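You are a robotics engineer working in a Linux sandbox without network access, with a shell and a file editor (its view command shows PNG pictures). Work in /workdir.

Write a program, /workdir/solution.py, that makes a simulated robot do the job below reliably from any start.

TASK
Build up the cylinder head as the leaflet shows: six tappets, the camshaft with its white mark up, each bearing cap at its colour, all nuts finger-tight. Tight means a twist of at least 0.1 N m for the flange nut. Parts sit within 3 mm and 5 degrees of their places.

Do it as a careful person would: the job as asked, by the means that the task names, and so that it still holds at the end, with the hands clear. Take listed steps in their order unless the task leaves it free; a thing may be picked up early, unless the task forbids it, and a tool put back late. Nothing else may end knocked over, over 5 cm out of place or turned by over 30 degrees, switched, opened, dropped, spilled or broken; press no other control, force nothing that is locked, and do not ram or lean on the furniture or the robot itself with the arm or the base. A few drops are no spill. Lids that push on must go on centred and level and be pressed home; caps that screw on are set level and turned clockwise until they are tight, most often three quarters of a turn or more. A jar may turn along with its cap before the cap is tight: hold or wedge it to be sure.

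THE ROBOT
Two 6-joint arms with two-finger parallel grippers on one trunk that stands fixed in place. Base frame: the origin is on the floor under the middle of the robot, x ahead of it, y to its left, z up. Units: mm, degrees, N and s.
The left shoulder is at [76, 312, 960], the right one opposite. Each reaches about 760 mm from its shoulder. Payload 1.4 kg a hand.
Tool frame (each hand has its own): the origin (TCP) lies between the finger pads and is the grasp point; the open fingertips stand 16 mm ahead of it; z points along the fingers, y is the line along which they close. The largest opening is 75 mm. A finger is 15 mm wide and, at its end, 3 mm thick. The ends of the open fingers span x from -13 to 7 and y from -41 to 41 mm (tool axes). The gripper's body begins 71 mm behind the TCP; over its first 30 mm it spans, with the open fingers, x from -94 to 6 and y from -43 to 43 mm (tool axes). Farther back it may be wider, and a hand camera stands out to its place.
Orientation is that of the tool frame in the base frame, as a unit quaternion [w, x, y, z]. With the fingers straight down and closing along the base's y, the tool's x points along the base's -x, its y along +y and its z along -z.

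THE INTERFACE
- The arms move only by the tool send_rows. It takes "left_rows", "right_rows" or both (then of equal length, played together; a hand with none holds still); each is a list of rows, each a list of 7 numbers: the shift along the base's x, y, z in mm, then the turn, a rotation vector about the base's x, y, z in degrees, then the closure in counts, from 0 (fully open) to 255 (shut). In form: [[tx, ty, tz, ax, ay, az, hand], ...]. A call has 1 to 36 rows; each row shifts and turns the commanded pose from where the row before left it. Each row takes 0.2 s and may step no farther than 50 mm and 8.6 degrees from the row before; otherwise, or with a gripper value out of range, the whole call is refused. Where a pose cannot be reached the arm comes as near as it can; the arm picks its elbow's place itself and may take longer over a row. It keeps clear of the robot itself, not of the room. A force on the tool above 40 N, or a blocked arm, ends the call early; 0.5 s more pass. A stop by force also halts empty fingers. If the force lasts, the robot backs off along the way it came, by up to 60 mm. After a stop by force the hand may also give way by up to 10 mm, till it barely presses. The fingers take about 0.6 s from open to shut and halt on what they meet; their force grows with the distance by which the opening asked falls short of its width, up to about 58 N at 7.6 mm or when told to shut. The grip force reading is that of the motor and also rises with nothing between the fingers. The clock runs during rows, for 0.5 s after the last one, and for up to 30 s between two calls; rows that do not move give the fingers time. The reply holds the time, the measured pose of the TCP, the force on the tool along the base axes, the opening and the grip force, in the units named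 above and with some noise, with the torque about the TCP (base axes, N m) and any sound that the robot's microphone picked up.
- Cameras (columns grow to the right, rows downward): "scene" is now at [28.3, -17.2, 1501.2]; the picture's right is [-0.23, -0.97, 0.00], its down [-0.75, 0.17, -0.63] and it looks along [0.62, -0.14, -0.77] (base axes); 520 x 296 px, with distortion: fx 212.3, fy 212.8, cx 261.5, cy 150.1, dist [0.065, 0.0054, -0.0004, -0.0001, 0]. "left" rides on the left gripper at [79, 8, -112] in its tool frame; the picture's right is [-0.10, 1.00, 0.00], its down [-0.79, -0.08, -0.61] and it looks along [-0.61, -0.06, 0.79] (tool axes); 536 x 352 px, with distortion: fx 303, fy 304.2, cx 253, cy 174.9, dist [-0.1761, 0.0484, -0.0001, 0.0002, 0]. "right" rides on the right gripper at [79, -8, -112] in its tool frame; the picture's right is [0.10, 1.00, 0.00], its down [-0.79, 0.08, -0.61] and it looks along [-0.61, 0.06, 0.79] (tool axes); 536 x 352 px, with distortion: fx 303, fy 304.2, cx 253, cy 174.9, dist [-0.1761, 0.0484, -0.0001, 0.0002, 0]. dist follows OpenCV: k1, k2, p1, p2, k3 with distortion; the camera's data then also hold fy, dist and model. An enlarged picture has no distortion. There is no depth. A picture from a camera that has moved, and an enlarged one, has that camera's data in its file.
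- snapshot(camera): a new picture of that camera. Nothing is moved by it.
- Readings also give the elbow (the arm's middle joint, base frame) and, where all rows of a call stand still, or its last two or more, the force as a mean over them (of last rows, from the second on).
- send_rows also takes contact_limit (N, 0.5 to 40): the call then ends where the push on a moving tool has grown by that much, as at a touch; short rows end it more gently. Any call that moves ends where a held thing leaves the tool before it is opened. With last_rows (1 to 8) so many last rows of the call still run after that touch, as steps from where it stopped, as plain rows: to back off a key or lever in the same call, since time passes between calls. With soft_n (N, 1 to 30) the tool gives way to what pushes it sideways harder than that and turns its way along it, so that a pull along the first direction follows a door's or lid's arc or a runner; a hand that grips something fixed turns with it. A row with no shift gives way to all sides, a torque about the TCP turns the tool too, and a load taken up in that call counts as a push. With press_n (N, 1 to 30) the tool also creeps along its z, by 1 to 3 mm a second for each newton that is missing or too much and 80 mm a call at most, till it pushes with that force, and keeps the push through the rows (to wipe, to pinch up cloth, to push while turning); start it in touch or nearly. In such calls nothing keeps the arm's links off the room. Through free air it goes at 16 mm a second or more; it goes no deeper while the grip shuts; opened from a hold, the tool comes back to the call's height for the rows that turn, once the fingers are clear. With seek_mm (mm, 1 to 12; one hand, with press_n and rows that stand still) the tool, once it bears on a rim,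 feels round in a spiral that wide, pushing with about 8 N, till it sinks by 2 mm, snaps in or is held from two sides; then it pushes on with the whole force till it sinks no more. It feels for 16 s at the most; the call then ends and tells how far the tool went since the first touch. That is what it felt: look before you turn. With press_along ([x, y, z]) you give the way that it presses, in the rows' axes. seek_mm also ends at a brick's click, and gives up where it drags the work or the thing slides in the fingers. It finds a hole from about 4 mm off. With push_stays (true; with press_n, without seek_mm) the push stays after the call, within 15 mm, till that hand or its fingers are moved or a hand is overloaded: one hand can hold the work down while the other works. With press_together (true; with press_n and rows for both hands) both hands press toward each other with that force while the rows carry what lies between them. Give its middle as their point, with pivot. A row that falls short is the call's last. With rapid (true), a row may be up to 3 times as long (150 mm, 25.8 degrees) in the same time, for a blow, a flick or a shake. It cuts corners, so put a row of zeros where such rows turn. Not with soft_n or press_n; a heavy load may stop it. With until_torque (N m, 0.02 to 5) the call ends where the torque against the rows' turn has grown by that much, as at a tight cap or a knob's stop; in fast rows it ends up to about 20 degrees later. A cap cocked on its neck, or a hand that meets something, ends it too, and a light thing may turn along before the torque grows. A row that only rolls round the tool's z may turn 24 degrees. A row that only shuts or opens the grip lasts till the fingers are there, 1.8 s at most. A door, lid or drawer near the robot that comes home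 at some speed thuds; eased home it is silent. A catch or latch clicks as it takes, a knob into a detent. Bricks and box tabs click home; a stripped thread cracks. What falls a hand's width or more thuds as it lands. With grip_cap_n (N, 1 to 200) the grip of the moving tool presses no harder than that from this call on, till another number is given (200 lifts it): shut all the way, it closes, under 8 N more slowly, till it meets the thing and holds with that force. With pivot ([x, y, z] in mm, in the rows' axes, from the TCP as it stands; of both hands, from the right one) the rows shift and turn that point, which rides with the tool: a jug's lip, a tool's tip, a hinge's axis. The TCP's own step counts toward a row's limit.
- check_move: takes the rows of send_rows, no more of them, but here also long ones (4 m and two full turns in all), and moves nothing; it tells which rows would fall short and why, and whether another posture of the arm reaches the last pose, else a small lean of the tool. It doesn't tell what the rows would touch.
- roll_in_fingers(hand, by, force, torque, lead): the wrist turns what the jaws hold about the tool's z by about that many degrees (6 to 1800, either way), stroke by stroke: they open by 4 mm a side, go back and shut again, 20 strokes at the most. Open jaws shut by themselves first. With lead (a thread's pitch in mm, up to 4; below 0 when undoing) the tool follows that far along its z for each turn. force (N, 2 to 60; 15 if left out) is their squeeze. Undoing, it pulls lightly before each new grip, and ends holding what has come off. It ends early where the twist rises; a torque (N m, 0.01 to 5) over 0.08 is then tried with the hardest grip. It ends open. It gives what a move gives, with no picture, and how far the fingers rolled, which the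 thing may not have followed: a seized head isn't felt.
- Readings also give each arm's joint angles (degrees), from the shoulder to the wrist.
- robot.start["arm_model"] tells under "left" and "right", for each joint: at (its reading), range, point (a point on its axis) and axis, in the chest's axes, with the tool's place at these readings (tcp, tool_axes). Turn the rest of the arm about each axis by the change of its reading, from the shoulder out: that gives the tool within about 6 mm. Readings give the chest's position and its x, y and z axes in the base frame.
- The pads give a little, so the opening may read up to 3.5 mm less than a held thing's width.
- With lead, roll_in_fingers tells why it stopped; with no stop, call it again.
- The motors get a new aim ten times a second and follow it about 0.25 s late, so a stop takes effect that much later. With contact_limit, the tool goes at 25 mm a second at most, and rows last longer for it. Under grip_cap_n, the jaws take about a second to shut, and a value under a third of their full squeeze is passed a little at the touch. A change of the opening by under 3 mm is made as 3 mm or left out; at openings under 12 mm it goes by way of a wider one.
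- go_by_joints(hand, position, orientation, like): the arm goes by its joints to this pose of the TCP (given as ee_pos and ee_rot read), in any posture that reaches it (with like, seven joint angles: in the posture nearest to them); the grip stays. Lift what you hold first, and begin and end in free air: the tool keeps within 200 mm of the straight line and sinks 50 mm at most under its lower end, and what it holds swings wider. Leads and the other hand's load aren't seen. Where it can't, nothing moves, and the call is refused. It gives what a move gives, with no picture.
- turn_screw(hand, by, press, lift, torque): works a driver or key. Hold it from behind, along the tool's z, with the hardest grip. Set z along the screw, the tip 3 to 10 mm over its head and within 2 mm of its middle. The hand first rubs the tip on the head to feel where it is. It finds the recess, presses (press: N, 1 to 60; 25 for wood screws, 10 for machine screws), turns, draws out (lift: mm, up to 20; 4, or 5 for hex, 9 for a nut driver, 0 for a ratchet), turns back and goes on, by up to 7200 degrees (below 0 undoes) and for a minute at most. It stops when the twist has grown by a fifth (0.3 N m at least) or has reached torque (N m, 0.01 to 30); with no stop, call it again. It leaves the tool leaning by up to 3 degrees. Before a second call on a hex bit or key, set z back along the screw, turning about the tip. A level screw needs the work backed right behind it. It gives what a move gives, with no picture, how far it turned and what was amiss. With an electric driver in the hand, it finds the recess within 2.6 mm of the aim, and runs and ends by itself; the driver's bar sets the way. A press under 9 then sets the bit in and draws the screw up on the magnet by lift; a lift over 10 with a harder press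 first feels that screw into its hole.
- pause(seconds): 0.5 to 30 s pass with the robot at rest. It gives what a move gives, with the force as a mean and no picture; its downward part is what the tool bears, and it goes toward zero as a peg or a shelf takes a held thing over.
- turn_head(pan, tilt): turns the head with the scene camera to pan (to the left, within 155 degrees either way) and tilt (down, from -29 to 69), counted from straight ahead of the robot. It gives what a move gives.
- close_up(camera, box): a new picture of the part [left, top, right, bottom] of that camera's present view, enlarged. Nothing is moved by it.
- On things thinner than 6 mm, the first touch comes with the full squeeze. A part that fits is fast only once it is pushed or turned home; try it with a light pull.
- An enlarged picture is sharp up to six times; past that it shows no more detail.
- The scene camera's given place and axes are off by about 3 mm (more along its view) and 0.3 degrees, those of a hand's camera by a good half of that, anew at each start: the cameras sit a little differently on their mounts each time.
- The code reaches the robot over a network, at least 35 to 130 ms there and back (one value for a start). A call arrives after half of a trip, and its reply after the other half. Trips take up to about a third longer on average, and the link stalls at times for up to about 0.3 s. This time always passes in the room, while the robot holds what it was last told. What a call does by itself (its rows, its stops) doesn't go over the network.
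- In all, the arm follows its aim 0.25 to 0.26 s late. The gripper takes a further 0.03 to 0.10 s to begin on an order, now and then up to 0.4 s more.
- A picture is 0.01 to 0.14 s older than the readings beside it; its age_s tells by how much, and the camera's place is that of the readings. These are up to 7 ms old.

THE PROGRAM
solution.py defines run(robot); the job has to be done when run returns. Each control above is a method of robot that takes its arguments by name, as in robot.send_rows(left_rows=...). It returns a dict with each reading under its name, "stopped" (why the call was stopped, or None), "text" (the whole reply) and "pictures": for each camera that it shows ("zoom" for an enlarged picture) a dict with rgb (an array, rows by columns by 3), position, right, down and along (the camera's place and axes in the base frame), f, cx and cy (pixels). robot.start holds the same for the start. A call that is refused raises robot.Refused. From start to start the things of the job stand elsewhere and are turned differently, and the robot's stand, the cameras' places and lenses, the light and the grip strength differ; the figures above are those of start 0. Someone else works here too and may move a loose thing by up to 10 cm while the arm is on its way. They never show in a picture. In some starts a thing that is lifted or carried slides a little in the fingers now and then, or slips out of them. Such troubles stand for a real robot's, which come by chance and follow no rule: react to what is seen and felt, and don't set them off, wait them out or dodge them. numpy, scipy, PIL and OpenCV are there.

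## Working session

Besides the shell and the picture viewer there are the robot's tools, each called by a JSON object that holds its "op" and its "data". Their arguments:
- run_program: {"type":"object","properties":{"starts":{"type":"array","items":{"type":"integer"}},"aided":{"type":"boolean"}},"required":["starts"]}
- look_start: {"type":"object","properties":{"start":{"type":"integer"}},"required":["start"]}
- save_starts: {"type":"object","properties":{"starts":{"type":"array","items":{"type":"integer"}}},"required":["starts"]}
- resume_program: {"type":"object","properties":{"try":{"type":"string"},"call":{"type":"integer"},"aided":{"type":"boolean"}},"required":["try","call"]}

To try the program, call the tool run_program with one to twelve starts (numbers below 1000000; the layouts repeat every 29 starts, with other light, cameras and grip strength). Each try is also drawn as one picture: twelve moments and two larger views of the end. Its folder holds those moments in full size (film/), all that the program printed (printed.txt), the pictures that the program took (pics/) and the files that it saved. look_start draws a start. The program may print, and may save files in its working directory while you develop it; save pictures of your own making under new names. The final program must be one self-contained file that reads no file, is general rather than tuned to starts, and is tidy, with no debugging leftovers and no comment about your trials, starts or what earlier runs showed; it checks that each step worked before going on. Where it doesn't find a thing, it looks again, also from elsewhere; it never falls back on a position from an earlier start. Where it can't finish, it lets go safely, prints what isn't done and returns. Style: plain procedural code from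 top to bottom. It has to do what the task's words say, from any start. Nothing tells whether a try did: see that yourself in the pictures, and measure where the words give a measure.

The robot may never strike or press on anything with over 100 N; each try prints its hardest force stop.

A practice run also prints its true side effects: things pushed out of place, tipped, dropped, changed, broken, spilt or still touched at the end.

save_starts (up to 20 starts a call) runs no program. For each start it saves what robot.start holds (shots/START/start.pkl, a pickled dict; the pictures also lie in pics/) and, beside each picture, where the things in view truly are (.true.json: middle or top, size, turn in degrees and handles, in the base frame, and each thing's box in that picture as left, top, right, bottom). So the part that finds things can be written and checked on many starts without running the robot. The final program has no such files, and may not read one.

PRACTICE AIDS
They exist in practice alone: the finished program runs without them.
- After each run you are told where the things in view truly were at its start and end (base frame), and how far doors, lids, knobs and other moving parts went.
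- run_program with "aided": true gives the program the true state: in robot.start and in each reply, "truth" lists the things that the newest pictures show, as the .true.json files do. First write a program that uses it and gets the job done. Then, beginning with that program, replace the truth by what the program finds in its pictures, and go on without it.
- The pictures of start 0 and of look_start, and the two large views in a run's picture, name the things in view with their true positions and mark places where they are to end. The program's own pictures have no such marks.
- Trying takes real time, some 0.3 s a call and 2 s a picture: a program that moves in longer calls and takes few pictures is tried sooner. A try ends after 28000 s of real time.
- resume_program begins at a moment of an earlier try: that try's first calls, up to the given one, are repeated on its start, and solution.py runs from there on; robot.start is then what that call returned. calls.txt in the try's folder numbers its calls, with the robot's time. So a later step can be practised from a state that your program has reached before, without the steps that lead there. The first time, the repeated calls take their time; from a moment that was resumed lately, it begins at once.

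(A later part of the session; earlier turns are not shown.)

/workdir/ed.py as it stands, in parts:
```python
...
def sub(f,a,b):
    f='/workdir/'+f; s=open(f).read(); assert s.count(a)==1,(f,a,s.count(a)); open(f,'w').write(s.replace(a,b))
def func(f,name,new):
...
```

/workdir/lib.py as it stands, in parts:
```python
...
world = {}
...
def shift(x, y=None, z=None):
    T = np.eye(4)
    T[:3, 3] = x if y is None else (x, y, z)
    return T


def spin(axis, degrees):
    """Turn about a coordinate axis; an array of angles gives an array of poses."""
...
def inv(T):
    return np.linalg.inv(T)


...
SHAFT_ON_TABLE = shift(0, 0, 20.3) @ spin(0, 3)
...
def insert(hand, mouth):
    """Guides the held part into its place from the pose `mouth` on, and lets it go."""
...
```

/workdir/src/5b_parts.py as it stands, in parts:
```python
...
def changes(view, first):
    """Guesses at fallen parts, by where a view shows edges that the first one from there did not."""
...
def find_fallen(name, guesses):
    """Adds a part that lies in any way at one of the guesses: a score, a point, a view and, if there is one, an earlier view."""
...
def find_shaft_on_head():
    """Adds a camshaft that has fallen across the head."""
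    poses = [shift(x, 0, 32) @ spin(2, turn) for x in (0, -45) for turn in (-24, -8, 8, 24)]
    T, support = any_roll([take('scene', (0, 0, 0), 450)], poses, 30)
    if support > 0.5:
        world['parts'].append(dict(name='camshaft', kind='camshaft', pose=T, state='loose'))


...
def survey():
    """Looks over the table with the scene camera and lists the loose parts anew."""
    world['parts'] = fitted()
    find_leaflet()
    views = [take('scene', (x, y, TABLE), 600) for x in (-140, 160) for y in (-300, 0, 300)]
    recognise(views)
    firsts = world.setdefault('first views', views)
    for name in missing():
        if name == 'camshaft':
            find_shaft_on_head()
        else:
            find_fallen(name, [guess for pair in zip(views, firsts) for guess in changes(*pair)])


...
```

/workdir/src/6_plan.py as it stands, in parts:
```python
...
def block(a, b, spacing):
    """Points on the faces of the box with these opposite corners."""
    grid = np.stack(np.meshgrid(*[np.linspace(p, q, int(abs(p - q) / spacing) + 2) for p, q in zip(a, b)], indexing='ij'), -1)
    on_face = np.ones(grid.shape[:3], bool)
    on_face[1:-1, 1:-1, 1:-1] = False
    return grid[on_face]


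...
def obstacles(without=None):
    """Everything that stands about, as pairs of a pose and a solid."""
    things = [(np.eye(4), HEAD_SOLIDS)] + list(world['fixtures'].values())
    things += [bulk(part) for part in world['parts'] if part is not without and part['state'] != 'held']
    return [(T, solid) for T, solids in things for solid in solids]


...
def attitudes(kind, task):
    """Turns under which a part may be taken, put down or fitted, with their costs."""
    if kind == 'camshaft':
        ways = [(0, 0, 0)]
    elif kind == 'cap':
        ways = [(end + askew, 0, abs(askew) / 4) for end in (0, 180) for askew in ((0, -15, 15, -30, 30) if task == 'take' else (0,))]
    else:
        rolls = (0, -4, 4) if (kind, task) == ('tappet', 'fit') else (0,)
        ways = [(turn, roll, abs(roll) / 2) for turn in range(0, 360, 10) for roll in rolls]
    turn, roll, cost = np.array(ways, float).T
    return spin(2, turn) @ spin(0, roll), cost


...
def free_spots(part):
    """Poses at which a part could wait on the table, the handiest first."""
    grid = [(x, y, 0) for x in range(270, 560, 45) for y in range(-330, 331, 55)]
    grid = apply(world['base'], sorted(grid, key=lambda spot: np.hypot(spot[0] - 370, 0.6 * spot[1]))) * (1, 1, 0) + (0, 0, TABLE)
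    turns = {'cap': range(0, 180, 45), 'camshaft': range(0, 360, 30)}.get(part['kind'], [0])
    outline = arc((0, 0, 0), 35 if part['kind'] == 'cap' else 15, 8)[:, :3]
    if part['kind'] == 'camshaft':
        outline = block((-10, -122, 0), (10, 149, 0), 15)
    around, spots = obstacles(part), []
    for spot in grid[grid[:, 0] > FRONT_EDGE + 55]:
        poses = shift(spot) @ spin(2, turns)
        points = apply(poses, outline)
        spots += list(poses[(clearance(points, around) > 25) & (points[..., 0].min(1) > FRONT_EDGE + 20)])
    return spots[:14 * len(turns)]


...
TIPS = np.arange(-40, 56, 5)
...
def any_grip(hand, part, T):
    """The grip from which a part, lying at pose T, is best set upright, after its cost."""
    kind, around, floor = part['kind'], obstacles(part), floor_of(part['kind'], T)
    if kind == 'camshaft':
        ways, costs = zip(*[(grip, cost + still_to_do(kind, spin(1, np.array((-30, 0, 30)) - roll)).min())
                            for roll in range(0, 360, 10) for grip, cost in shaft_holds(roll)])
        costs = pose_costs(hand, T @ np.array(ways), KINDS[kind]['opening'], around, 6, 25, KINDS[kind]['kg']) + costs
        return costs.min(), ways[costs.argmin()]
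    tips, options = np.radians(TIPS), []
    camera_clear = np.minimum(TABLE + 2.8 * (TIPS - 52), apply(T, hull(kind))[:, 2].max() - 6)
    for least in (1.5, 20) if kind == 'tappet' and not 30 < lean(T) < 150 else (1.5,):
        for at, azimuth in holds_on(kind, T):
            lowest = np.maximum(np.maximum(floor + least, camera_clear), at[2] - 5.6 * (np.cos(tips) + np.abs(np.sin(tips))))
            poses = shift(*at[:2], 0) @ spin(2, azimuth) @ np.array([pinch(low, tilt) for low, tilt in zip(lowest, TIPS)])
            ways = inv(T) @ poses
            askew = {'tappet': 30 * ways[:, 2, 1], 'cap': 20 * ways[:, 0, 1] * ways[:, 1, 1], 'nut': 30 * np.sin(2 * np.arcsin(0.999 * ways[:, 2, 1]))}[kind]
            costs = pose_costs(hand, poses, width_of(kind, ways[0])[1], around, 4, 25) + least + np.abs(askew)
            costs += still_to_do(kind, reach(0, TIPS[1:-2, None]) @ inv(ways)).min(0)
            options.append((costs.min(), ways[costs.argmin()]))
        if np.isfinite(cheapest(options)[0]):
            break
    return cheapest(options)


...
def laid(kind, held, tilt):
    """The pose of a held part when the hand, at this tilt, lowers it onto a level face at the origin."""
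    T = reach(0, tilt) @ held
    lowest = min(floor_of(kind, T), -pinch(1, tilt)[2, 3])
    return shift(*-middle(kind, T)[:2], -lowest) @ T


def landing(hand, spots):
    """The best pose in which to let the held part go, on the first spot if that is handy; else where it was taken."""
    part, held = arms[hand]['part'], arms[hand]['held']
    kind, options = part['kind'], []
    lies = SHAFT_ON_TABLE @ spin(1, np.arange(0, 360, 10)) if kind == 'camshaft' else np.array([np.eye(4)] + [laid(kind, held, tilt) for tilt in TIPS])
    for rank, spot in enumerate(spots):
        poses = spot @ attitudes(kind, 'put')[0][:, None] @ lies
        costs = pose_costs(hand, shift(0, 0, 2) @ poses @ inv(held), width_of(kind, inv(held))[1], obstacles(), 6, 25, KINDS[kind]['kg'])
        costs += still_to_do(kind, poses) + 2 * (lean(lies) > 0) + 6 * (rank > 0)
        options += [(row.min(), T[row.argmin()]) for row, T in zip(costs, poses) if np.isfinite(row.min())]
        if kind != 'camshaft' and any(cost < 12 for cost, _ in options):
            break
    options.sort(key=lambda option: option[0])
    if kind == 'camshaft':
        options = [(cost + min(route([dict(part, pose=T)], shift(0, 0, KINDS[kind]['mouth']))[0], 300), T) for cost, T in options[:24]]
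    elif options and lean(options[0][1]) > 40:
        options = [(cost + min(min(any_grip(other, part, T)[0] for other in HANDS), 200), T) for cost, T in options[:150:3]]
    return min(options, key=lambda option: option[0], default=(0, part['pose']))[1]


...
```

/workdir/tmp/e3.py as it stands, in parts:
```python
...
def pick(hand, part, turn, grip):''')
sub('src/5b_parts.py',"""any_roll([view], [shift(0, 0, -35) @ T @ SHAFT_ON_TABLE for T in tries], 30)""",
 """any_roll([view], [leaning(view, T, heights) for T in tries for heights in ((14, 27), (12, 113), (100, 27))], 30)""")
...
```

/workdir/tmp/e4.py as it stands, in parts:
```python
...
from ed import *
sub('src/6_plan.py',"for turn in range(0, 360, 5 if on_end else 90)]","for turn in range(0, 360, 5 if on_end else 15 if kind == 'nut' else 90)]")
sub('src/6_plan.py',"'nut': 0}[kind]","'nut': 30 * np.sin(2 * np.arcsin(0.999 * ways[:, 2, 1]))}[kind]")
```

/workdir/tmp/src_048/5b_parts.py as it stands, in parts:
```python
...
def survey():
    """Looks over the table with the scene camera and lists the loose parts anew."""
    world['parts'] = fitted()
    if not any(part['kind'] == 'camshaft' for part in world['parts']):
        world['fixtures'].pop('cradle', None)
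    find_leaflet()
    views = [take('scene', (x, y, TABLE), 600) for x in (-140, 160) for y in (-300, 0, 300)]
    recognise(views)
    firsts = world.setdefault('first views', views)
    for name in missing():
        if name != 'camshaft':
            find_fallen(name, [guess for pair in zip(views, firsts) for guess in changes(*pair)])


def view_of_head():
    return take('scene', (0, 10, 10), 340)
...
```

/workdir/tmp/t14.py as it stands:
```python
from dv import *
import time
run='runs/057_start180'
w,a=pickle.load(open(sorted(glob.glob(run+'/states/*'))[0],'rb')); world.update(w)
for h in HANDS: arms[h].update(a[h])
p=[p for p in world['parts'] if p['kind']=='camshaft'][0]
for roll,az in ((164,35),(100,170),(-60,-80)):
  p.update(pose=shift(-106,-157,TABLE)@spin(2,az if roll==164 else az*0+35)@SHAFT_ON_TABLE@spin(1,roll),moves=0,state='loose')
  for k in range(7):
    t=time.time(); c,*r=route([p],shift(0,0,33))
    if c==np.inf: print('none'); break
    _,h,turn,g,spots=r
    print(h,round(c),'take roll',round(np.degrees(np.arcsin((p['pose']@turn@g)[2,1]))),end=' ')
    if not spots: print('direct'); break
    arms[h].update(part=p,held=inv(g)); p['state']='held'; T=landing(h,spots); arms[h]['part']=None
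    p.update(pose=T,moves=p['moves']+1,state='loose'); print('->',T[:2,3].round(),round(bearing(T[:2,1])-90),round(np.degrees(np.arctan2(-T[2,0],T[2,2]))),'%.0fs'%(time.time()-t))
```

```bash
cd /workdir && cat > tmp/e5.py <<'E'
import sys; sys.path.insert(0,'/workdir')
from ed import *
sub('src/6_plan.py',"""    if part['kind'] == 'camshaft':
        outline = block((-10, -122, 0), (10, 149, 0), 15)
    around, spots = obstacles(part), []
""","""    around, spots = obstacles(part), []
    if part['kind'] == 'camshaft':
        outline = block((-10, -122, 0), (10, 149, 0), 15)
        spots.append(world['fixtures']['cradle'][0] @ shift(0, 0, 35) @ inv(SHAFT_ON_TABLE))
""")
sub('src/6_plan.py',"""            askew = {'tappet': 30 * ways[:, 2, 1], 'cap': 20 * ways[:, 0, 1] * ways[:, 1, 1], 'nut': 30 * np.sin(2 * np.arcsin(0.999 * ways[:, 2, 1]))}[kind]
""","""            x, y, z = ways[:, :3, 1].T
            askew = {'tappet': 30 * z, 'cap': 20 * x * y, 'nut': 60 * z * np.hypot(x, y)}[kind]
""")
sub('src/6_plan.py',"""    lies = SHAFT_ON_TABLE @ spin(1, np.arange(0, 360, 10)) if kind == 'camshaft' else np.array([np.eye(4)] + [laid(kind, held, tilt) for tilt in TIPS])
""","""    if kind == 'camshaft':
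        lies = SHAFT_ON_TABLE @ spin(1, np.arange(0, 360, 10))
    else:
        lies = np.array([np.eye(4)] + [laid(kind, held, tilt) for tilt in TIPS])
""")
sub('src/5b_parts.py',"""        if name == 'camshaft':
            find_shaft_on_head()
        else:
            find_fallen(name, [guess for pair in zip(views, firsts) for guess in changes(*pair)])
""","""        if name != 'camshaft':
            find_fallen(name, [guess for pair in zip(views, firsts) for guess in changes(*pair)])
        elif 'cradle' in world['fixtures']:
            find_shaft_on_head()
""")
E
python3 tmp/e5.py; ./mk.sh; ./py tmp/t14.py; cp -r src tmp/src_058
```

```text
right 113 take roll 26 -> [ -71. -339.] 90 -140 7s
right 91 take roll 30 -> [ -71. -339.] 90 -80 7s
right 69 take roll 30 -> [-161. -339.] 0 -30 7s
right 66 take roll 0 -> [-161. -339.] 0 -10 7s
right 74 take roll 10 -> [-161. -339.] 0 0 6s
right 34 take roll -30 direct
right 144 take roll 30 -> [ -71. -339.] 90 160 6s
right 121 take roll 30 -> [ -71. -339.] 90 -140 6s
right 99 take roll 30 -> [ -71. -339.] 90 -80 6s
right 77 take roll 30 -> [-161. -339.] 0 -30 6s
right 74 take roll 0 -> [-161. -339.] 0 -10 6s
right 82 take roll 10 -> [-161. -339.] 0 0 6s
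right 34 take roll -30 direct
right 44 take roll 30 -> [-161. -339.] 0 -10 6s
right 50 take roll 10 -> [-161. -339.] 0 0 6s
right 34 take roll -30 direct
```

{"op": "run_program", "data": {"starts": [209,225,213,217,220,221,226,227,228,229]}}

```text
start 209: the program ran to its end; ended at 2869 s after 1307 calls; force stops 0; side effects: none; picture: runs/058_start209/film.png
truly, at the start (base frame, mm): bucket tappet middle [451.0, 193.0, 752.0], turned 149.0 degrees; bucket tappet middle [562.0, 229.0, 752.0], turned -88.0 degrees; bucket tappet middle [552.0, 310.0, 752.0], turned 32.0 degrees; bucket tappet middle [678.0, 215.0, 752.0], turned -63.0 degrees; bucket tappet middle [508.0, 209.0, 752.0], turned -64.0 degrees; bucket tappet middle [588.0, 380.0, 752.0], turned -109.0 degrees; camshaft middle [359.0, -151.0, 775.0], turned -95.0 degrees; red-marked bearing cap middle [515.0, -256.0, 749.0], turned 107.0 degrees; yellow-marked bearing cap middle [746.0, -396.0, 749.0], turned 127.0 degrees; blue-marked bearing cap middle [619.0, -226.0, 749.0], turned 126.0 degrees; flange nut middle [350.0, 167.0, 745.0], turned -79.0 degrees; flange nut middle [382.0, 205.0, 745.0], turned -88.0 degrees; flange nut middle [342.0, 218.0, 745.0], turned -37.0 degrees; flange nut middle [406.0, 65.0, 745.0], turned -103.0 degrees; flange nut middle [457.0, 242.0, 745.0], turned -28.0 degrees; camshaft cradle middle [358.0, -164.0, 757.0], turned -95.0 degrees
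truly, at the end (base frame, mm): bucket tappet middle [575.0, -20.0, 828.0], turned 159.0 degrees; bucket tappet middle [575.0, -60.0, 828.0], turned -97.0 degrees; bucket tappet middle [575.0, 60.0, 828.0], turned 10.0 degrees; bucket tappet middle [575.0, -100.0, 828.0], turned 10.0 degrees; bucket tappet middle [575.0, 20.0, 828.0], turned -146.0 degrees; bucket tappet middle [575.0, 100.0, 828.0], turned 170.0 degrees; camshaft middle [575.0, 13.0, 855.0], turned -90.0 degrees; red-marked bearing cap middle [575.0, 80.0, 864.0], turned -91.0 degrees; yellow-marked bearing cap middle [575.0, 0.0, 864.0], turned 90.0 degrees; blue-marked bearing cap middle [575.0, -80.0, 864.0], turned 90.0 degrees; flange nut middle [551.0, 80.0, 879.0], turned -144.0 degrees; flange nut middle [551.0, -80.0, 879.0], turned -138.0 degrees; flange nut middle [599.0, -80.0, 879.0], turned -67.0 degrees; flange nut middle [551.0, 0.0, 879.0], turned -56.0 degrees; flange nut middle [599.0, 80.0, 879.0], turned 11.0 degrees; flange nut middle [599.0, 0.0, 879.0], turned -150.0 degrees
The head is built up and all nuts are tight.

start 225: the program ran to its end; ended at 1062 s after 707 calls; force stops 0; side effects: none; picture: runs/058_start225/film.png
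truly, at the start (base frame, mm): bucket tappet middle [451.0, 192.0, 752.0], turned 42.0 degrees; bucket tappet middle [436.0, 248.0, 752.0], turned -58.0 degrees; bucket tappet middle [466.0, 326.0, 752.0], turned -142.0 degrees; bucket tappet middle [545.0, 206.0, 752.0], turned 158.0 degrees; bucket tappet middle [549.0, 270.0, 752.0], turned -77.0 degrees; bucket tappet middle [593.0, 354.0, 752.0], turned -56.0 degrees; camshaft middle [360.0, -175.0, 775.0], turned -99.0 degrees; red-marked bearing cap middle [610.0, -351.0, 749.0], turned -35.0 degrees; yellow-marked bearing cap middle [503.0, -317.0, 749.0], turned -4.0 degrees; blue-marked bearing cap middle [726.0, -232.0, 749.0], turned 20.0 degrees; flange nut middle [324.0, 144.0, 745.0], turned -29.0 degrees; flange nut middle [320.0, 255.0, 745.0], turned 154.0 degrees; flange nut middle [339.0, 327.0, 745.0], turned -6.0 degrees; flange nut middle [298.0, 36.0, 745.0], turned -62.0 degrees; flange nut middle [496.0, 244.0, 745.0], turned 45.0 degrees; flange nut middle [338.0, 215.0, 745.0], turned -7.0 degrees
truly, at the end (base frame, mm): bucket tappet middle [525.0, -20.0, 828.0], turned 71.0 degrees; bucket tappet middle [525.0, -60.0, 828.0], turned -158.0 degrees; bucket tappet middle [525.0, 60.0, 828.0], turned 105.0 degrees; bucket tappet middle [525.0, -100.0, 828.0], turned -117.0 degrees; bucket tappet middle [525.0, 20.0, 828.0], turned -170.0 degrees; bucket tappet middle [525.0, 100.0, 828.0], turned -136.0 degrees; camshaft middle [525.0, 14.0, 855.0], turned -90.0 degrees; red-marked bearing cap middle [525.0, 80.0, 864.0], turned 90.0 degrees; yellow-marked bearing cap middle [525.0, 0.0, 864.0], turned 90.0 degrees; blue-marked bearing cap middle [726.0, -232.0, 749.0], turned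 20.0 degrees; flange nut middle [324.0, 144.0, 745.0], turned -29.0 degrees; flange nut middle [320.0, 255.0, 745.0], turned 154.0 degrees; flange nut middle [339.0, 327.0, 745.0], turned -6.0 degrees; flange nut middle [298.0, 36.0, 745.0], turned -62.0 degrees; flange nut middle [338.0, 215.0, 745.0], turned -7.0 degrees; camshaft cradle middle [358.0, -189.0, 757.0], turned -99.0 degrees
At the tappet: the tappet is not where it was
At the blue cap: the right arm cannot reach that far
At the blue cap: the right arm cannot reach that far
At the blue cap: the right arm cannot reach that far
At the blue cap: no hand can bring the blue cap to its place
At the blue cap: no hand can bring the blue cap to its place
At the blue cap: no hand can bring the blue cap to its place
At the blue cap: no hand can bring the blue cap to its place
At the blue cap: no hand can bring the blue cap to its place
At the blue cap: the fingers have missed the blue cap
At the blue cap: no hand can bring the blue cap to its place
At the blue cap: no hand can bring the blue cap to its place
At the blue cap: no hand can bring the blue cap to its place
At the blue cap: no hand can bring the blue cap to its place
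At the blue cap: no hand can bring the blue cap to its place
At the blue cap: no hand can bring the blue cap to its place
At the blue cap: no hand can bring the blue cap to its place
Giving up: the blue cap could not be fitted
Not done: the blue cap at (0, -80) on the head
Not done: the nut at (24, 0) on the head
Not done: the nut at (-24, 0) on the head
Not done: the nut at (24, 80) on the head
Not done: the nut at (-24, 80) on the head
Not done: the nut at (24, -80) on the head
Not done: the nut at (-24, -80) on the head

start 213: the program ran to its end; ended at 2635 s after 1146 calls; force stops 0; side effects: none; picture: runs/058_start213/film.png
truly, at the start (base frame, mm): bucket tappet middle [341.0, 105.0, 752.0], turned -26.0 degrees; bucket tappet middle [326.0, 167.0, 752.0], turned -30.0 degrees; bucket tappet middle [374.0, 308.0, 752.0], turned -42.0 degrees; bucket tappet middle [430.0, 230.0, 752.0], turned -26.0 degrees; bucket tappet middle [557.0, 287.0, 752.0], turned 55.0 degrees; bucket tappet middle [687.0, 306.0, 752.0], turned -15.0 degrees; camshaft middle [316.0, -199.0, 775.0], turned -83.0 degrees; red-marked bearing cap middle [684.0, -270.0, 749.0], turned -77.0 degrees; yellow-marked bearing cap middle [550.0, -322.0, 749.0], turned 114.0 degrees; blue-marked bearing cap middle [434.0, -252.0, 749.0], turned -31.0 degrees; flange nut middle [305.0, 262.0, 745.0], turned 11.0 degrees; flange nut middle [312.0, 333.0, 745.0], turned -163.0 degrees; flange nut middle [293.0, 424.0, 745.0], turned 94.0 degrees; flange nut middle [502.0, 200.0, 745.0], turned 157.0 degrees; flange nut middle [429.0, 308.0, 745.0], turned 135.0 degrees; flange nut middle [443.0, 459.0, 745.0], turned 112.0 degrees
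truly, at the end (base frame, mm): bucket tappet middle [475.0, 60.0, 828.0], turned -27.0 degrees; bucket tappet middle [475.0, 100.0, 828.0], turned -3.0 degrees; bucket tappet middle [475.0, -60.0, 828.0], turned -85.0 degrees; bucket tappet middle [475.0, -20.0, 828.0], turned 16.0 degrees; bucket tappet middle [475.0, 20.0, 828.0], turned -16.0 degrees; bucket tappet middle [475.0, -100.0, 828.0], turned 26.0 degrees; camshaft middle [475.0, 14.0, 855.0], turned -90.0 degrees; red-marked bearing cap middle [475.0, 80.0, 864.0], turned 91.0 degrees; yellow-marked bearing cap middle [475.0, 0.0, 864.0], turned 90.0 degrees; blue-marked bearing cap middle [475.0, -80.0, 864.0], turned -90.0 degrees; flange nut middle [499.0, -80.0, 879.0], turned -22.0 degrees; flange nut middle [451.0, 80.0, 879.0], turned 73.0 degrees; flange nut middle [499.0, 80.0, 879.0], turned 123.0 degrees; flange nut middle [451.0, -80.0, 879.0], turned -175.0 degrees; flange nut middle [451.0, 0.0, 879.0], turned 148.0 degrees; flange nut middle [499.0, 0.0, 879.0], turned 119.0 degrees
At the red cap: the red cap has slipped out
The head is built up and all nuts are tight.

start 217: the program ran to its end; ended at 2543 s after 1819 calls; force stops 0; side effects: none; picture: runs/058_start217/film.png
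truly, at the start (base frame, mm): bucket tappet middle [343.0, 122.0, 752.0], turned -131.0 degrees; bucket tappet middle [411.0, 224.0, 752.0], turned 131.0 degrees; bucket tappet middle [305.0, 179.0, 752.0], turned -142.0 degrees; bucket tappet middle [516.0, 187.0, 752.0], turned 79.0 degrees; bucket tappet middle [668.0, 99.0, 752.0], turned -165.0 degrees; bucket tappet middle [588.0, 241.0, 752.0], turned -59.0 degrees; camshaft middle [301.0, -360.0, 775.0], turned -104.0 degrees; red-marked bearing cap middle [439.0, -390.0, 749.0], turned -158.0 degrees; yellow-marked bearing cap middle [516.0, -345.0, 749.0], turned 152.0 degrees; blue-marked bearing cap middle [613.0, -260.0, 749.0], turned 31.0 degrees; flange nut middle [416.0, 174.0, 745.0], turned 72.0 degrees; flange nut middle [282.0, 85.0, 745.0], turned -179.0 degrees; flange nut middle [253.0, 172.0, 745.0], turned -61.0 degrees; flange nut middle [348.0, 32.0, 745.0], turned -62.0 degrees; flange nut middle [464.0, 241.0, 745.0], turned 14.0 degrees; flange nut middle [372.0, 286.0, 745.0], turned 119.0 degrees
truly, at the end (base frame, mm): bucket tappet middle [201.0, 69.0, 59.0], turned 80.0 degrees; bucket tappet middle [475.0, -70.0, 828.0], turned 162.0 degrees; bucket tappet middle [475.0, 10.0, 828.0], turned -179.0 degrees; bucket tappet middle [475.0, -30.0, 828.0], turned -31.0 degrees; bucket tappet middle [475.0, -110.0, 828.0], turned 156.0 degrees; bucket tappet middle [475.0, 50.0, 828.0], turned -130.0 degrees; camshaft middle [301.0, -360.0, 775.0], turned -104.0 degrees; red-marked bearing cap middle [439.0, -390.0, 749.0], turned -158.0 degrees; yellow-marked bearing cap middle [516.0, -345.0, 749.0], turned 152.0 degrees; blue-marked bearing cap middle [613.0, -260.0, 749.0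], turned 31.0 degrees; flange nut middle [416.0, 174.0, 745.0], turned 72.0 degrees; flange nut middle [226.0, 156.0, 745.0], turned -45.0 degrees; flange nut middle [253.0, 172.0, 745.0], turned -61.0 degrees; flange nut middle [348.0, 32.0, 745.0], turned -62.0 degrees; flange nut middle [464.0, 241.0, 745.0], turned 14.0 degrees; flange nut middle [372.0, 286.0, 745.0], turned 119.0 degrees
At the tappet: the tappet has slipped out
At the tappet: the tappet is not where it was
At the tappet: the left arm did not get there: out of reach
At the tappet: the right arm did not get there: out of reach
At the tappet: the left arm did not get there: out of reach
At the tappet: the tappet is not where it was
At the tappet: the left arm did not get there: out of reach
At the tappet: the left arm did not get there: out of reach
At the tappet: no tappet is to be found
At the tappet: the right arm did not get there: out of reach
At the tappet: the left arm did not get there: out of reach
At the tappet: the tappet is not where it was
At the tappet: the left arm did not get there: out of reach
At the tappet: the right arm did not get there: out of reach
At the tappet: no tappet is to be found
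At the tappet: the left arm did not get there: out of reach
At the tappet: the tappet is not where it was
At the tappet: the left arm did not get there: out of reach
Giving up: the tappet could not be fitted
Not done: the tappet at (0, -100) on the head
Not done: the camshaft at (0, 0) on the head
Not done: the red cap at (0, 80) on the head
Not done: the yellow cap at (0, 0) on the head
Not done: the blue cap at (0, -80) on the head
Not done: the nut at (24, 0) on the head
Not done: the nut at (-24, 0) on the head
Not done: the nut at (24, 80) on the head
Not done: the nut at (-24, 80) on the head
Not done: the nut at (24, -80) on the head
Not done: the nut at (-24, -80) on the head

start 220: the program ran to its end; ended at 2735 s after 1206 calls; force stops 0; side effects: none; picture: runs/058_start220/film.png
truly, at the start (base frame, mm): bucket tappet middle [528.0, 119.0, 752.0], turned 170.0 degrees; bucket tappet middle [562.0, 213.0, 752.0], turned -108.0 degrees; bucket tappet middle [501.0, 177.0, 752.0], turned -116.0 degrees; bucket tappet middle [656.0, 109.0, 752.0], turned 34.0 degrees; bucket tappet middle [637.0, 183.0, 752.0], turned 39.0 degrees; bucket tappet middle [680.0, 242.0, 752.0], turned -47.0 degrees; camshaft middle [335.0, -310.0, 775.0], turned -87.0 degrees; red-marked bearing cap middle [448.0, -415.0, 749.0], turned 66.0 degrees; yellow-marked bearing cap middle [367.0, -496.0, 749.0], turned 71.0 degrees; blue-marked bearing cap middle [529.0, -301.0, 749.0], turned 139.0 degrees; flange nut middle [411.0, 21.0, 745.0], turned -41.0 degrees; flange nut middle [324.0, 109.0, 745.0], turned -14.0 degrees; flange nut middle [318.0, 267.0, 745.0], turned 43.0 degrees; flange nut middle [422.0, 112.0, 745.0], turned -80.0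 degrees; flange nut middle [370.0, 140.0, 745.0], turned -52.0 degrees; flange nut middle [280.0, 122.0, 745.0], turned 85.0 degrees
truly, at the end (base frame, mm): bucket tappet middle [525.0, -80.0, 828.0], turned 128.0 degrees; bucket tappet middle [525.0, 0.0, 828.0], turned 141.0 degrees; bucket tappet middle [525.0, -40.0, 828.0], turned 2.0 degrees; bucket tappet middle [525.0, -200.0, 828.0], turned 135.0 degrees; bucket tappet middle [525.0, -120.0, 828.0], turned 130.0 degrees; bucket tappet middle [525.0, -160.0, 828.0], turned -150.0 degrees; camshaft middle [525.0, -87.0, 855.0], turned -90.0 degrees; red-marked bearing cap middle [525.0, -20.0, 864.0], turned 89.0 degrees; yellow-marked bearing cap middle [525.0, -101.0, 864.0], turned 90.0 degrees; blue-marked bearing cap middle [525.0, -180.0, 864.0], turned 90.0 degrees; flange nut middle [549.0, -100.0, 879.0], turned -28.0 degrees; flange nut middle [549.0, -20.0, 879.0], turned -59.0 degrees; flange nut middle [501.0, -180.0, 879.0], turned -20.0 degrees; flange nut middle [549.0, -180.0, 879.0], turned -145.0 degrees; flange nut middle [501.0, -20.0, 879.0], turned -86.0 degrees; flange nut middle [501.0, -100.0, 879.0], turned 33.0 degrees
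At the tappet: the tappet is not where it was
The head is built up and all nuts are tight.

start 221: the program ran to its end; ended at 2666 s after 1201 calls; force stops 0; side effects: none; picture: runs/058_start221/film.png
truly, at the start (base frame, mm): bucket tappet middle [543.0, 214.0, 752.0], turned 176.0 degrees; bucket tappet middle [438.0, 318.0, 752.0], turned 23.0 degrees; bucket tappet middle [419.0, 391.0, 752.0], turned -117.0 degrees; bucket tappet middle [615.0, 228.0, 752.0], turned 111.0 degrees; bucket tappet middle [536.0, 324.0, 752.0], turned -104.0 degrees; bucket tappet middle [627.0, 352.0, 752.0], turned 2.0 degrees; camshaft middle [331.0, -279.0, 775.0], turned -84.0 degrees; red-marked bearing cap middle [575.0, -311.0, 749.0], turned -14.0 degrees; yellow-marked bearing cap middle [431.0, -288.0, 749.0], turned 72.0 degrees; blue-marked bearing cap middle [570.0, -176.0, 749.0], turned 123.0 degrees; flange nut middle [300.0, 45.0, 745.0], turned -173.0 degrees; flange nut middle [343.0, 145.0, 745.0], turned -54.0 degrees; flange nut middle [268.0, 239.0, 745.0], turned -86.0 degrees; flange nut middle [296.0, 122.0, 745.0], turned -114.0 degrees; flange nut middle [323.0, 242.0, 745.0], turned -54.0 degrees; flange nut middle [370.0, 366.0, 745.0], turned 148.0 degrees
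truly, at the end (base frame, mm): bucket tappet middle [475.0, -20.0, 828.0], turned -95.0 degrees; bucket tappet middle [475.0, 100.0, 828.0], turned -168.0 degrees; bucket tappet middle [475.0, 60.0, 828.0], turned 141.0 degrees; bucket tappet middle [475.0, -60.0, 828.0], turned 51.0 degrees; bucket tappet middle [475.0, 20.0, 828.0], turned 136.0 degrees; bucket tappet middle [475.0, -100.0, 828.0], turned 95.0 degrees; camshaft middle [475.0, 13.0, 855.0], turned -90.0 degrees; red-marked bearing cap middle [475.0, 80.0, 864.0], turned 91.0 degrees; yellow-marked bearing cap middle [475.0, -1.0, 864.0], turned 90.0 degrees; blue-marked bearing cap middle [475.0, -81.0, 864.0], turned 90.0 degrees; flange nut middle [451.0, 0.0, 879.0], turned 163.0 degrees; flange nut middle [451.0, 80.0, 879.0], turned -9.0 degrees; flange nut middle [499.0, -80.0, 879.0], turned -125.0 degrees; flange nut middle [499.0, 0.0, 879.0], turned -142.0 degrees; flange nut middle [451.0, -80.0, 879.0], turned -160.0 degrees; flange nut middle [499.0, 80.0, 879.0], turned 36.0 degrees
At the yellow cap: the yellow cap is not where it was
The head is built up and all nuts are tight.

start 226: the program ran to its end; ended at 2719 s after 1198 calls; force stops 0; side effects: none; picture: runs/058_start226/film.png
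truly, at the start (base frame, mm): bucket tappet middle [491.0, 103.0, 752.0], turned -30.0 degrees; bucket tappet middle [554.0, 166.0, 752.0], turned -95.0 degrees; bucket tappet middle [493.0, 173.0, 752.0], turned -118.0 degrees; bucket tappet middle [687.0, 114.0, 752.0], turned 133.0 degrees; bucket tappet middle [629.0, 87.0, 752.0], turned 7.0 degrees; bucket tappet middle [491.0, 345.0, 752.0], turned -122.0 degrees; camshaft middle [370.0, -245.0, 775.0], turned -65.0 degrees; red-marked bearing cap middle [591.0, -399.0, 749.0], turned 80.0 degrees; yellow-marked bearing cap middle [502.0, -409.0, 749.0], turned -163.0 degrees; blue-marked bearing cap middle [589.0, -335.0, 749.0], turned -79.0 degrees; flange nut middle [367.0, 108.0, 745.0], turned 152.0 degrees; flange nut middle [308.0, 244.0, 745.0], turned 32.0 degrees; flange nut middle [472.0, 219.0, 745.0], turned -158.0 degrees; flange nut middle [338.0, 57.0, 745.0], turned -61.0 degrees; flange nut middle [357.0, 166.0, 745.0], turned 112.0 degrees; flange nut middle [416.0, 254.0, 745.0], turned 93.0 degrees
truly, at the end (base frame, mm): bucket tappet middle [525.0, -40.0, 828.0], turned 1.0 degrees; bucket tappet middle [525.0, 0.0, 828.0], turned -176.0 degrees; bucket tappet middle [525.0, -80.0, 828.0], turned -150.0 degrees; bucket tappet middle [525.0, -200.0, 828.0], turned -127.0 degrees; bucket tappet middle [525.0, -160.0, 828.0], turned -69.0 degrees; bucket tappet middle [525.0, -120.0, 828.0], turned -22.0 degrees; camshaft middle [525.0, -86.0, 855.0], turned -90.0 degrees; red-marked bearing cap middle [525.0, -20.0, 864.0], turned 89.0 degrees; yellow-marked bearing cap middle [525.0, -100.0, 864.0], turned -90.0 degrees; blue-marked bearing cap middle [525.0, -180.0, 864.0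], turned -90.0 degrees; flange nut middle [501.0, -100.0, 879.0], turned 111.0 degrees; flange nut middle [549.0, -180.0, 879.0], turned -19.0 degrees; flange nut middle [501.0, -20.0, 879.0], turned -128.0 degrees; flange nut middle [549.0, -100.0, 879.0], turned -129.0 degrees; flange nut middle [549.0, -20.0, 879.0], turned 92.0 degrees; flange nut middle [501.0, -180.0, 879.0], turned -51.0 degrees
The head is built up and all nuts are tight.

start 227: the program ran to its end; ended at 2654 s after 1201 calls; force stops 0; side effects: none; picture: runs/058_start227/film.png
truly, at the start (base frame, mm): bucket tappet middle [356.0, 98.0, 752.0], turned -112.0 degrees; bucket tappet middle [403.0, 263.0, 752.0], turned 56.0 degrees; bucket tappet middle [472.0, 296.0, 752.0], turned 101.0 degrees; bucket tappet middle [468.0, 238.0, 752.0], turned -138.0 degrees; bucket tappet middle [663.0, 241.0, 752.0], turned -69.0 degrees; bucket tappet middle [593.0, 281.0, 752.0], turned -175.0 degrees; camshaft middle [275.0, -346.0, 775.0], turned -87.0 degrees; red-marked bearing cap middle [343.0, -344.0, 749.0], turned -9.0 degrees; yellow-marked bearing cap middle [472.0, -474.0, 749.0], turned 69.0 degrees; blue-marked bearing cap middle [324.0, -166.0, 749.0], turned -74.0 degrees; flange nut middle [256.0, 134.0, 745.0], turned 160.0 degrees; flange nut middle [297.0, 114.0, 745.0], turned 88.0 degrees; flange nut middle [391.0, 405.0, 745.0], turned -52.0 degrees; flange nut middle [366.0, 141.0, 745.0], turned 19.0 degrees; flange nut middle [350.0, 212.0, 745.0], turned -13.0 degrees; flange nut middle [541.0, 244.0, 745.0], turned -170.0 degrees
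truly, at the end (base frame, mm): bucket tappet middle [475.0, 10.0, 828.0], turned -29.0 degrees; bucket tappet middle [475.0, -70.0, 828.0], turned 64.0 degrees; bucket tappet middle [475.0, -30.0, 828.0], turned 68.0 degrees; bucket tappet middle [475.0, -110.0, 828.0], turned -153.0 degrees; bucket tappet middle [475.0, -150.0, 828.0], turned 23.0 degrees; bucket tappet middle [475.0, 50.0, 828.0], turned 92.0 degrees; camshaft middle [475.0, -36.0, 855.0], turned -90.0 degrees; red-marked bearing cap middle [475.0, 30.0, 864.0], turned -89.0 degrees; yellow-marked bearing cap middle [475.0, -50.0, 864.0], turned 90.0 degrees; blue-marked bearing cap middle [475.0, -130.0, 864.0], turned -90.0 degrees; flange nut middle [451.0, -50.0, 879.0], turned 114.0 degrees; flange nut middle [499.0, -50.0, 879.0], turned 61.0 degrees; flange nut middle [451.0, 30.0, 879.0], turned 159.0 degrees; flange nut middle [499.0, -130.0, 879.0], turned -8.0 degrees; flange nut middle [451.0, -130.0, 879.0], turned -64.0 degrees; flange nut middle [499.0, 30.0, 879.0], turned 119.0 degrees
At the tappet: the tappet is not plainly seen over its place
The head is built up and all nuts are tight.

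start 228: the program ran to its end; ended at 2969 s after 1294 calls; force stops 1, the hardest at 40 N; side effects: none; picture: runs/058_start228/film.png
truly, at the start (base frame, mm): bucket tappet middle [353.0, 49.0, 752.0], turned 57.0 degrees; bucket tappet middle [509.0, 265.0, 752.0], turned -142.0 degrees; bucket tappet middle [590.0, 378.0, 752.0], turned 43.0 degrees; bucket tappet middle [507.0, 211.0, 752.0], turned -5.0 degrees; bucket tappet middle [544.0, 154.0, 752.0], turned 114.0 degrees; bucket tappet middle [697.0, 300.0, 752.0], turned 32.0 degrees; camshaft middle [347.0, -179.0, 775.0], turned -69.0 degrees; red-marked bearing cap middle [485.0, -277.0, 749.0], turned 172.0 degrees; yellow-marked bearing cap middle [493.0, -362.0, 749.0], turned 143.0 degrees; flange nut middle [275.0, 89.0, 745.0], turned 104.0 degrees; flange nut middle [304.0, 196.0, 745.0], turned 108.0 degrees; flange nut middle [344.0, 383.0, 745.0], turned 87.0 degrees; flange nut middle [430.0, 204.0, 745.0], turned -73.0 degrees; flange nut middle [310.0, 133.0, 745.0], turned 96.0 degrees; flange nut middle [361.0, 322.0, 745.0], turned -16.0 degrees; camshaft cradle middle [352.0, -191.0, 757.0], turned -69.0 degrees
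truly, at the end (base frame, mm): bucket tappet middle [475.0, 10.0, 828.0], turned -153.0 degrees; bucket tappet middle [475.0, -70.0, 828.0], turned -2.0 degrees; bucket tappet middle [475.0, 50.0, 828.0], turned -59.0 degrees; bucket tappet middle [475.0, -110.0, 828.0], turned -120.0 degrees; bucket tappet middle [475.0, -30.0, 828.0], turned 72.0 degrees; bucket tappet middle [475.0, -150.0, 828.0], turned 86.0 degrees; camshaft middle [475.0, -37.0, 855.0], turned -90.0 degrees; red-marked bearing cap middle [475.0, 29.0, 864.0], turned 90.0 degrees; yellow-marked bearing cap middle [475.0, -50.0, 864.0], turned 90.0 degrees; blue-marked bearing cap middle [475.0, -130.0, 864.0], turned -90.0 degrees; flange nut middle [499.0, -50.0, 879.0], turned 60.0 degrees; flange nut middle [451.0, -50.0, 879.0], turned 54.0 degrees; flange nut middle [451.0, -130.0, 879.0], turned -18.0 degrees; flange nut middle [499.0, 30.0, 879.0], turned -138.0 degrees; flange nut middle [499.0, -130.0, 879.0], turned 30.0 degrees; flange nut middle [451.0, 30.0, 879.0], turned -5.0 degrees
At the tappet: the tappet has slipped out
At the nut: the right arm did not get there: stopped in row 1 (right hand): the force on the tool passed its limit at 40 N (the readings are from after the stop); the commanded pose is now the measured one
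The head is built up and all nuts are tight.

start 229: the program ran to its end; ended at 2760 s after 1261 calls; force stops 0; side effects: none; picture: runs/058_start229/film.png
truly, at the start (base frame, mm): bucket tappet middle [501.0, 84.0, 752.0], turned 43.0 degrees; bucket tappet middle [624.0, 77.0, 752.0], turned -90.0 degrees; bucket tappet middle [512.0, 225.0, 752.0], turned -105.0 degrees; bucket tappet middle [612.0, 147.0, 752.0], turned -170.0 degrees; bucket tappet middle [588.0, 225.0, 752.0], turned 9.0 degrees; bucket tappet middle [525.0, 364.0, 752.0], turned 34.0 degrees; camshaft middle [311.0, -356.0, 775.0], turned -95.0 degrees; red-marked bearing cap middle [505.0, -337.0, 749.0], turned -10.0 degrees; yellow-marked bearing cap middle [519.0, -470.0, 749.0], turned -133.0 degrees; blue-marked bearing cap middle [626.0, -318.0, 749.0], turned -86.0 degrees; flange nut middle [428.0, 134.0, 745.0], turned 88.0 degrees; flange nut middle [336.0, 117.0, 745.0], turned -62.0 degrees; flange nut middle [427.0, 379.0, 745.0], turned -137.0 degrees; flange nut middle [353.0, -10.0, 745.0], turned 129.0 degrees; flange nut middle [402.0, 172.0, 745.0], turned -146.0 degrees; flange nut middle [320.0, 244.0, 745.0], turned -100.0 degrees
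truly, at the end (base frame, mm): bucket tappet middle [525.0, -40.0, 828.0], turned 54.0 degrees; bucket tappet middle [525.0, -200.0, 828.0], turned 49.0 degrees; bucket tappet middle [525.0, -120.0, 828.0], turned 42.0 degrees; bucket tappet middle [525.0, -160.0, 828.0], turned 155.0 degrees; bucket tappet middle [525.0, 0.0, 828.0], turned -61.0 degrees; bucket tappet middle [525.0, -80.0, 828.0], turned -20.0 degrees; camshaft middle [525.0, -86.0, 855.0], turned -90.0 degrees; red-marked bearing cap middle [525.0, -20.0, 864.0], turned -91.0 degrees; yellow-marked bearing cap middle [525.0, -100.0, 864.0], turned -91.0 degrees; blue-marked bearing cap middle [525.0, -180.0, 864.0], turned -90.0 degrees; flange nut middle [549.0, -20.0, 879.0], turned 87.0 degrees; flange nut middle [549.0, -100.0, 879.0], turned -104.0 degrees; flange nut middle [501.0, -180.0, 879.0], turned 12.0 degrees; flange nut middle [501.0, -100.0, 879.0], turned 148.0 degrees; flange nut middle [501.0, -20.0, 879.0], turned 170.0 degrees; flange nut middle [549.0, -180.0, 879.0], turned -132.0 degrees
At the tappet: the tappet has slipped out
The head is built up and all nuts are tight.
```

```bash
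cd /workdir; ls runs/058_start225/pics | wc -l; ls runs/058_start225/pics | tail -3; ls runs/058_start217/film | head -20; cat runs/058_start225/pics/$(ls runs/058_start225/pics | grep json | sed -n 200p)
```

```text
702
762_zoom.png
763_zoom.json
763_zoom.png
00_0s.png
01_48s.png
02_104s.png
03_235s.png
04_376s.png
05_587s.png
06_805s.png
07_997s.png
08_1230s.png
09_1684s.png
10_2074s.png
11_2543s.png
{"position": [24.1, -0.0, 1493.3], "right": [-0.0008, -1.0, 0.0], "down": [-0.8374, 0.0007, -0.5467], "along": [0.5467, -0.0004, -0.8374], "f": 861.3, "cx": 256.0, "cy": 274.5, "age_s": 0.037}
```

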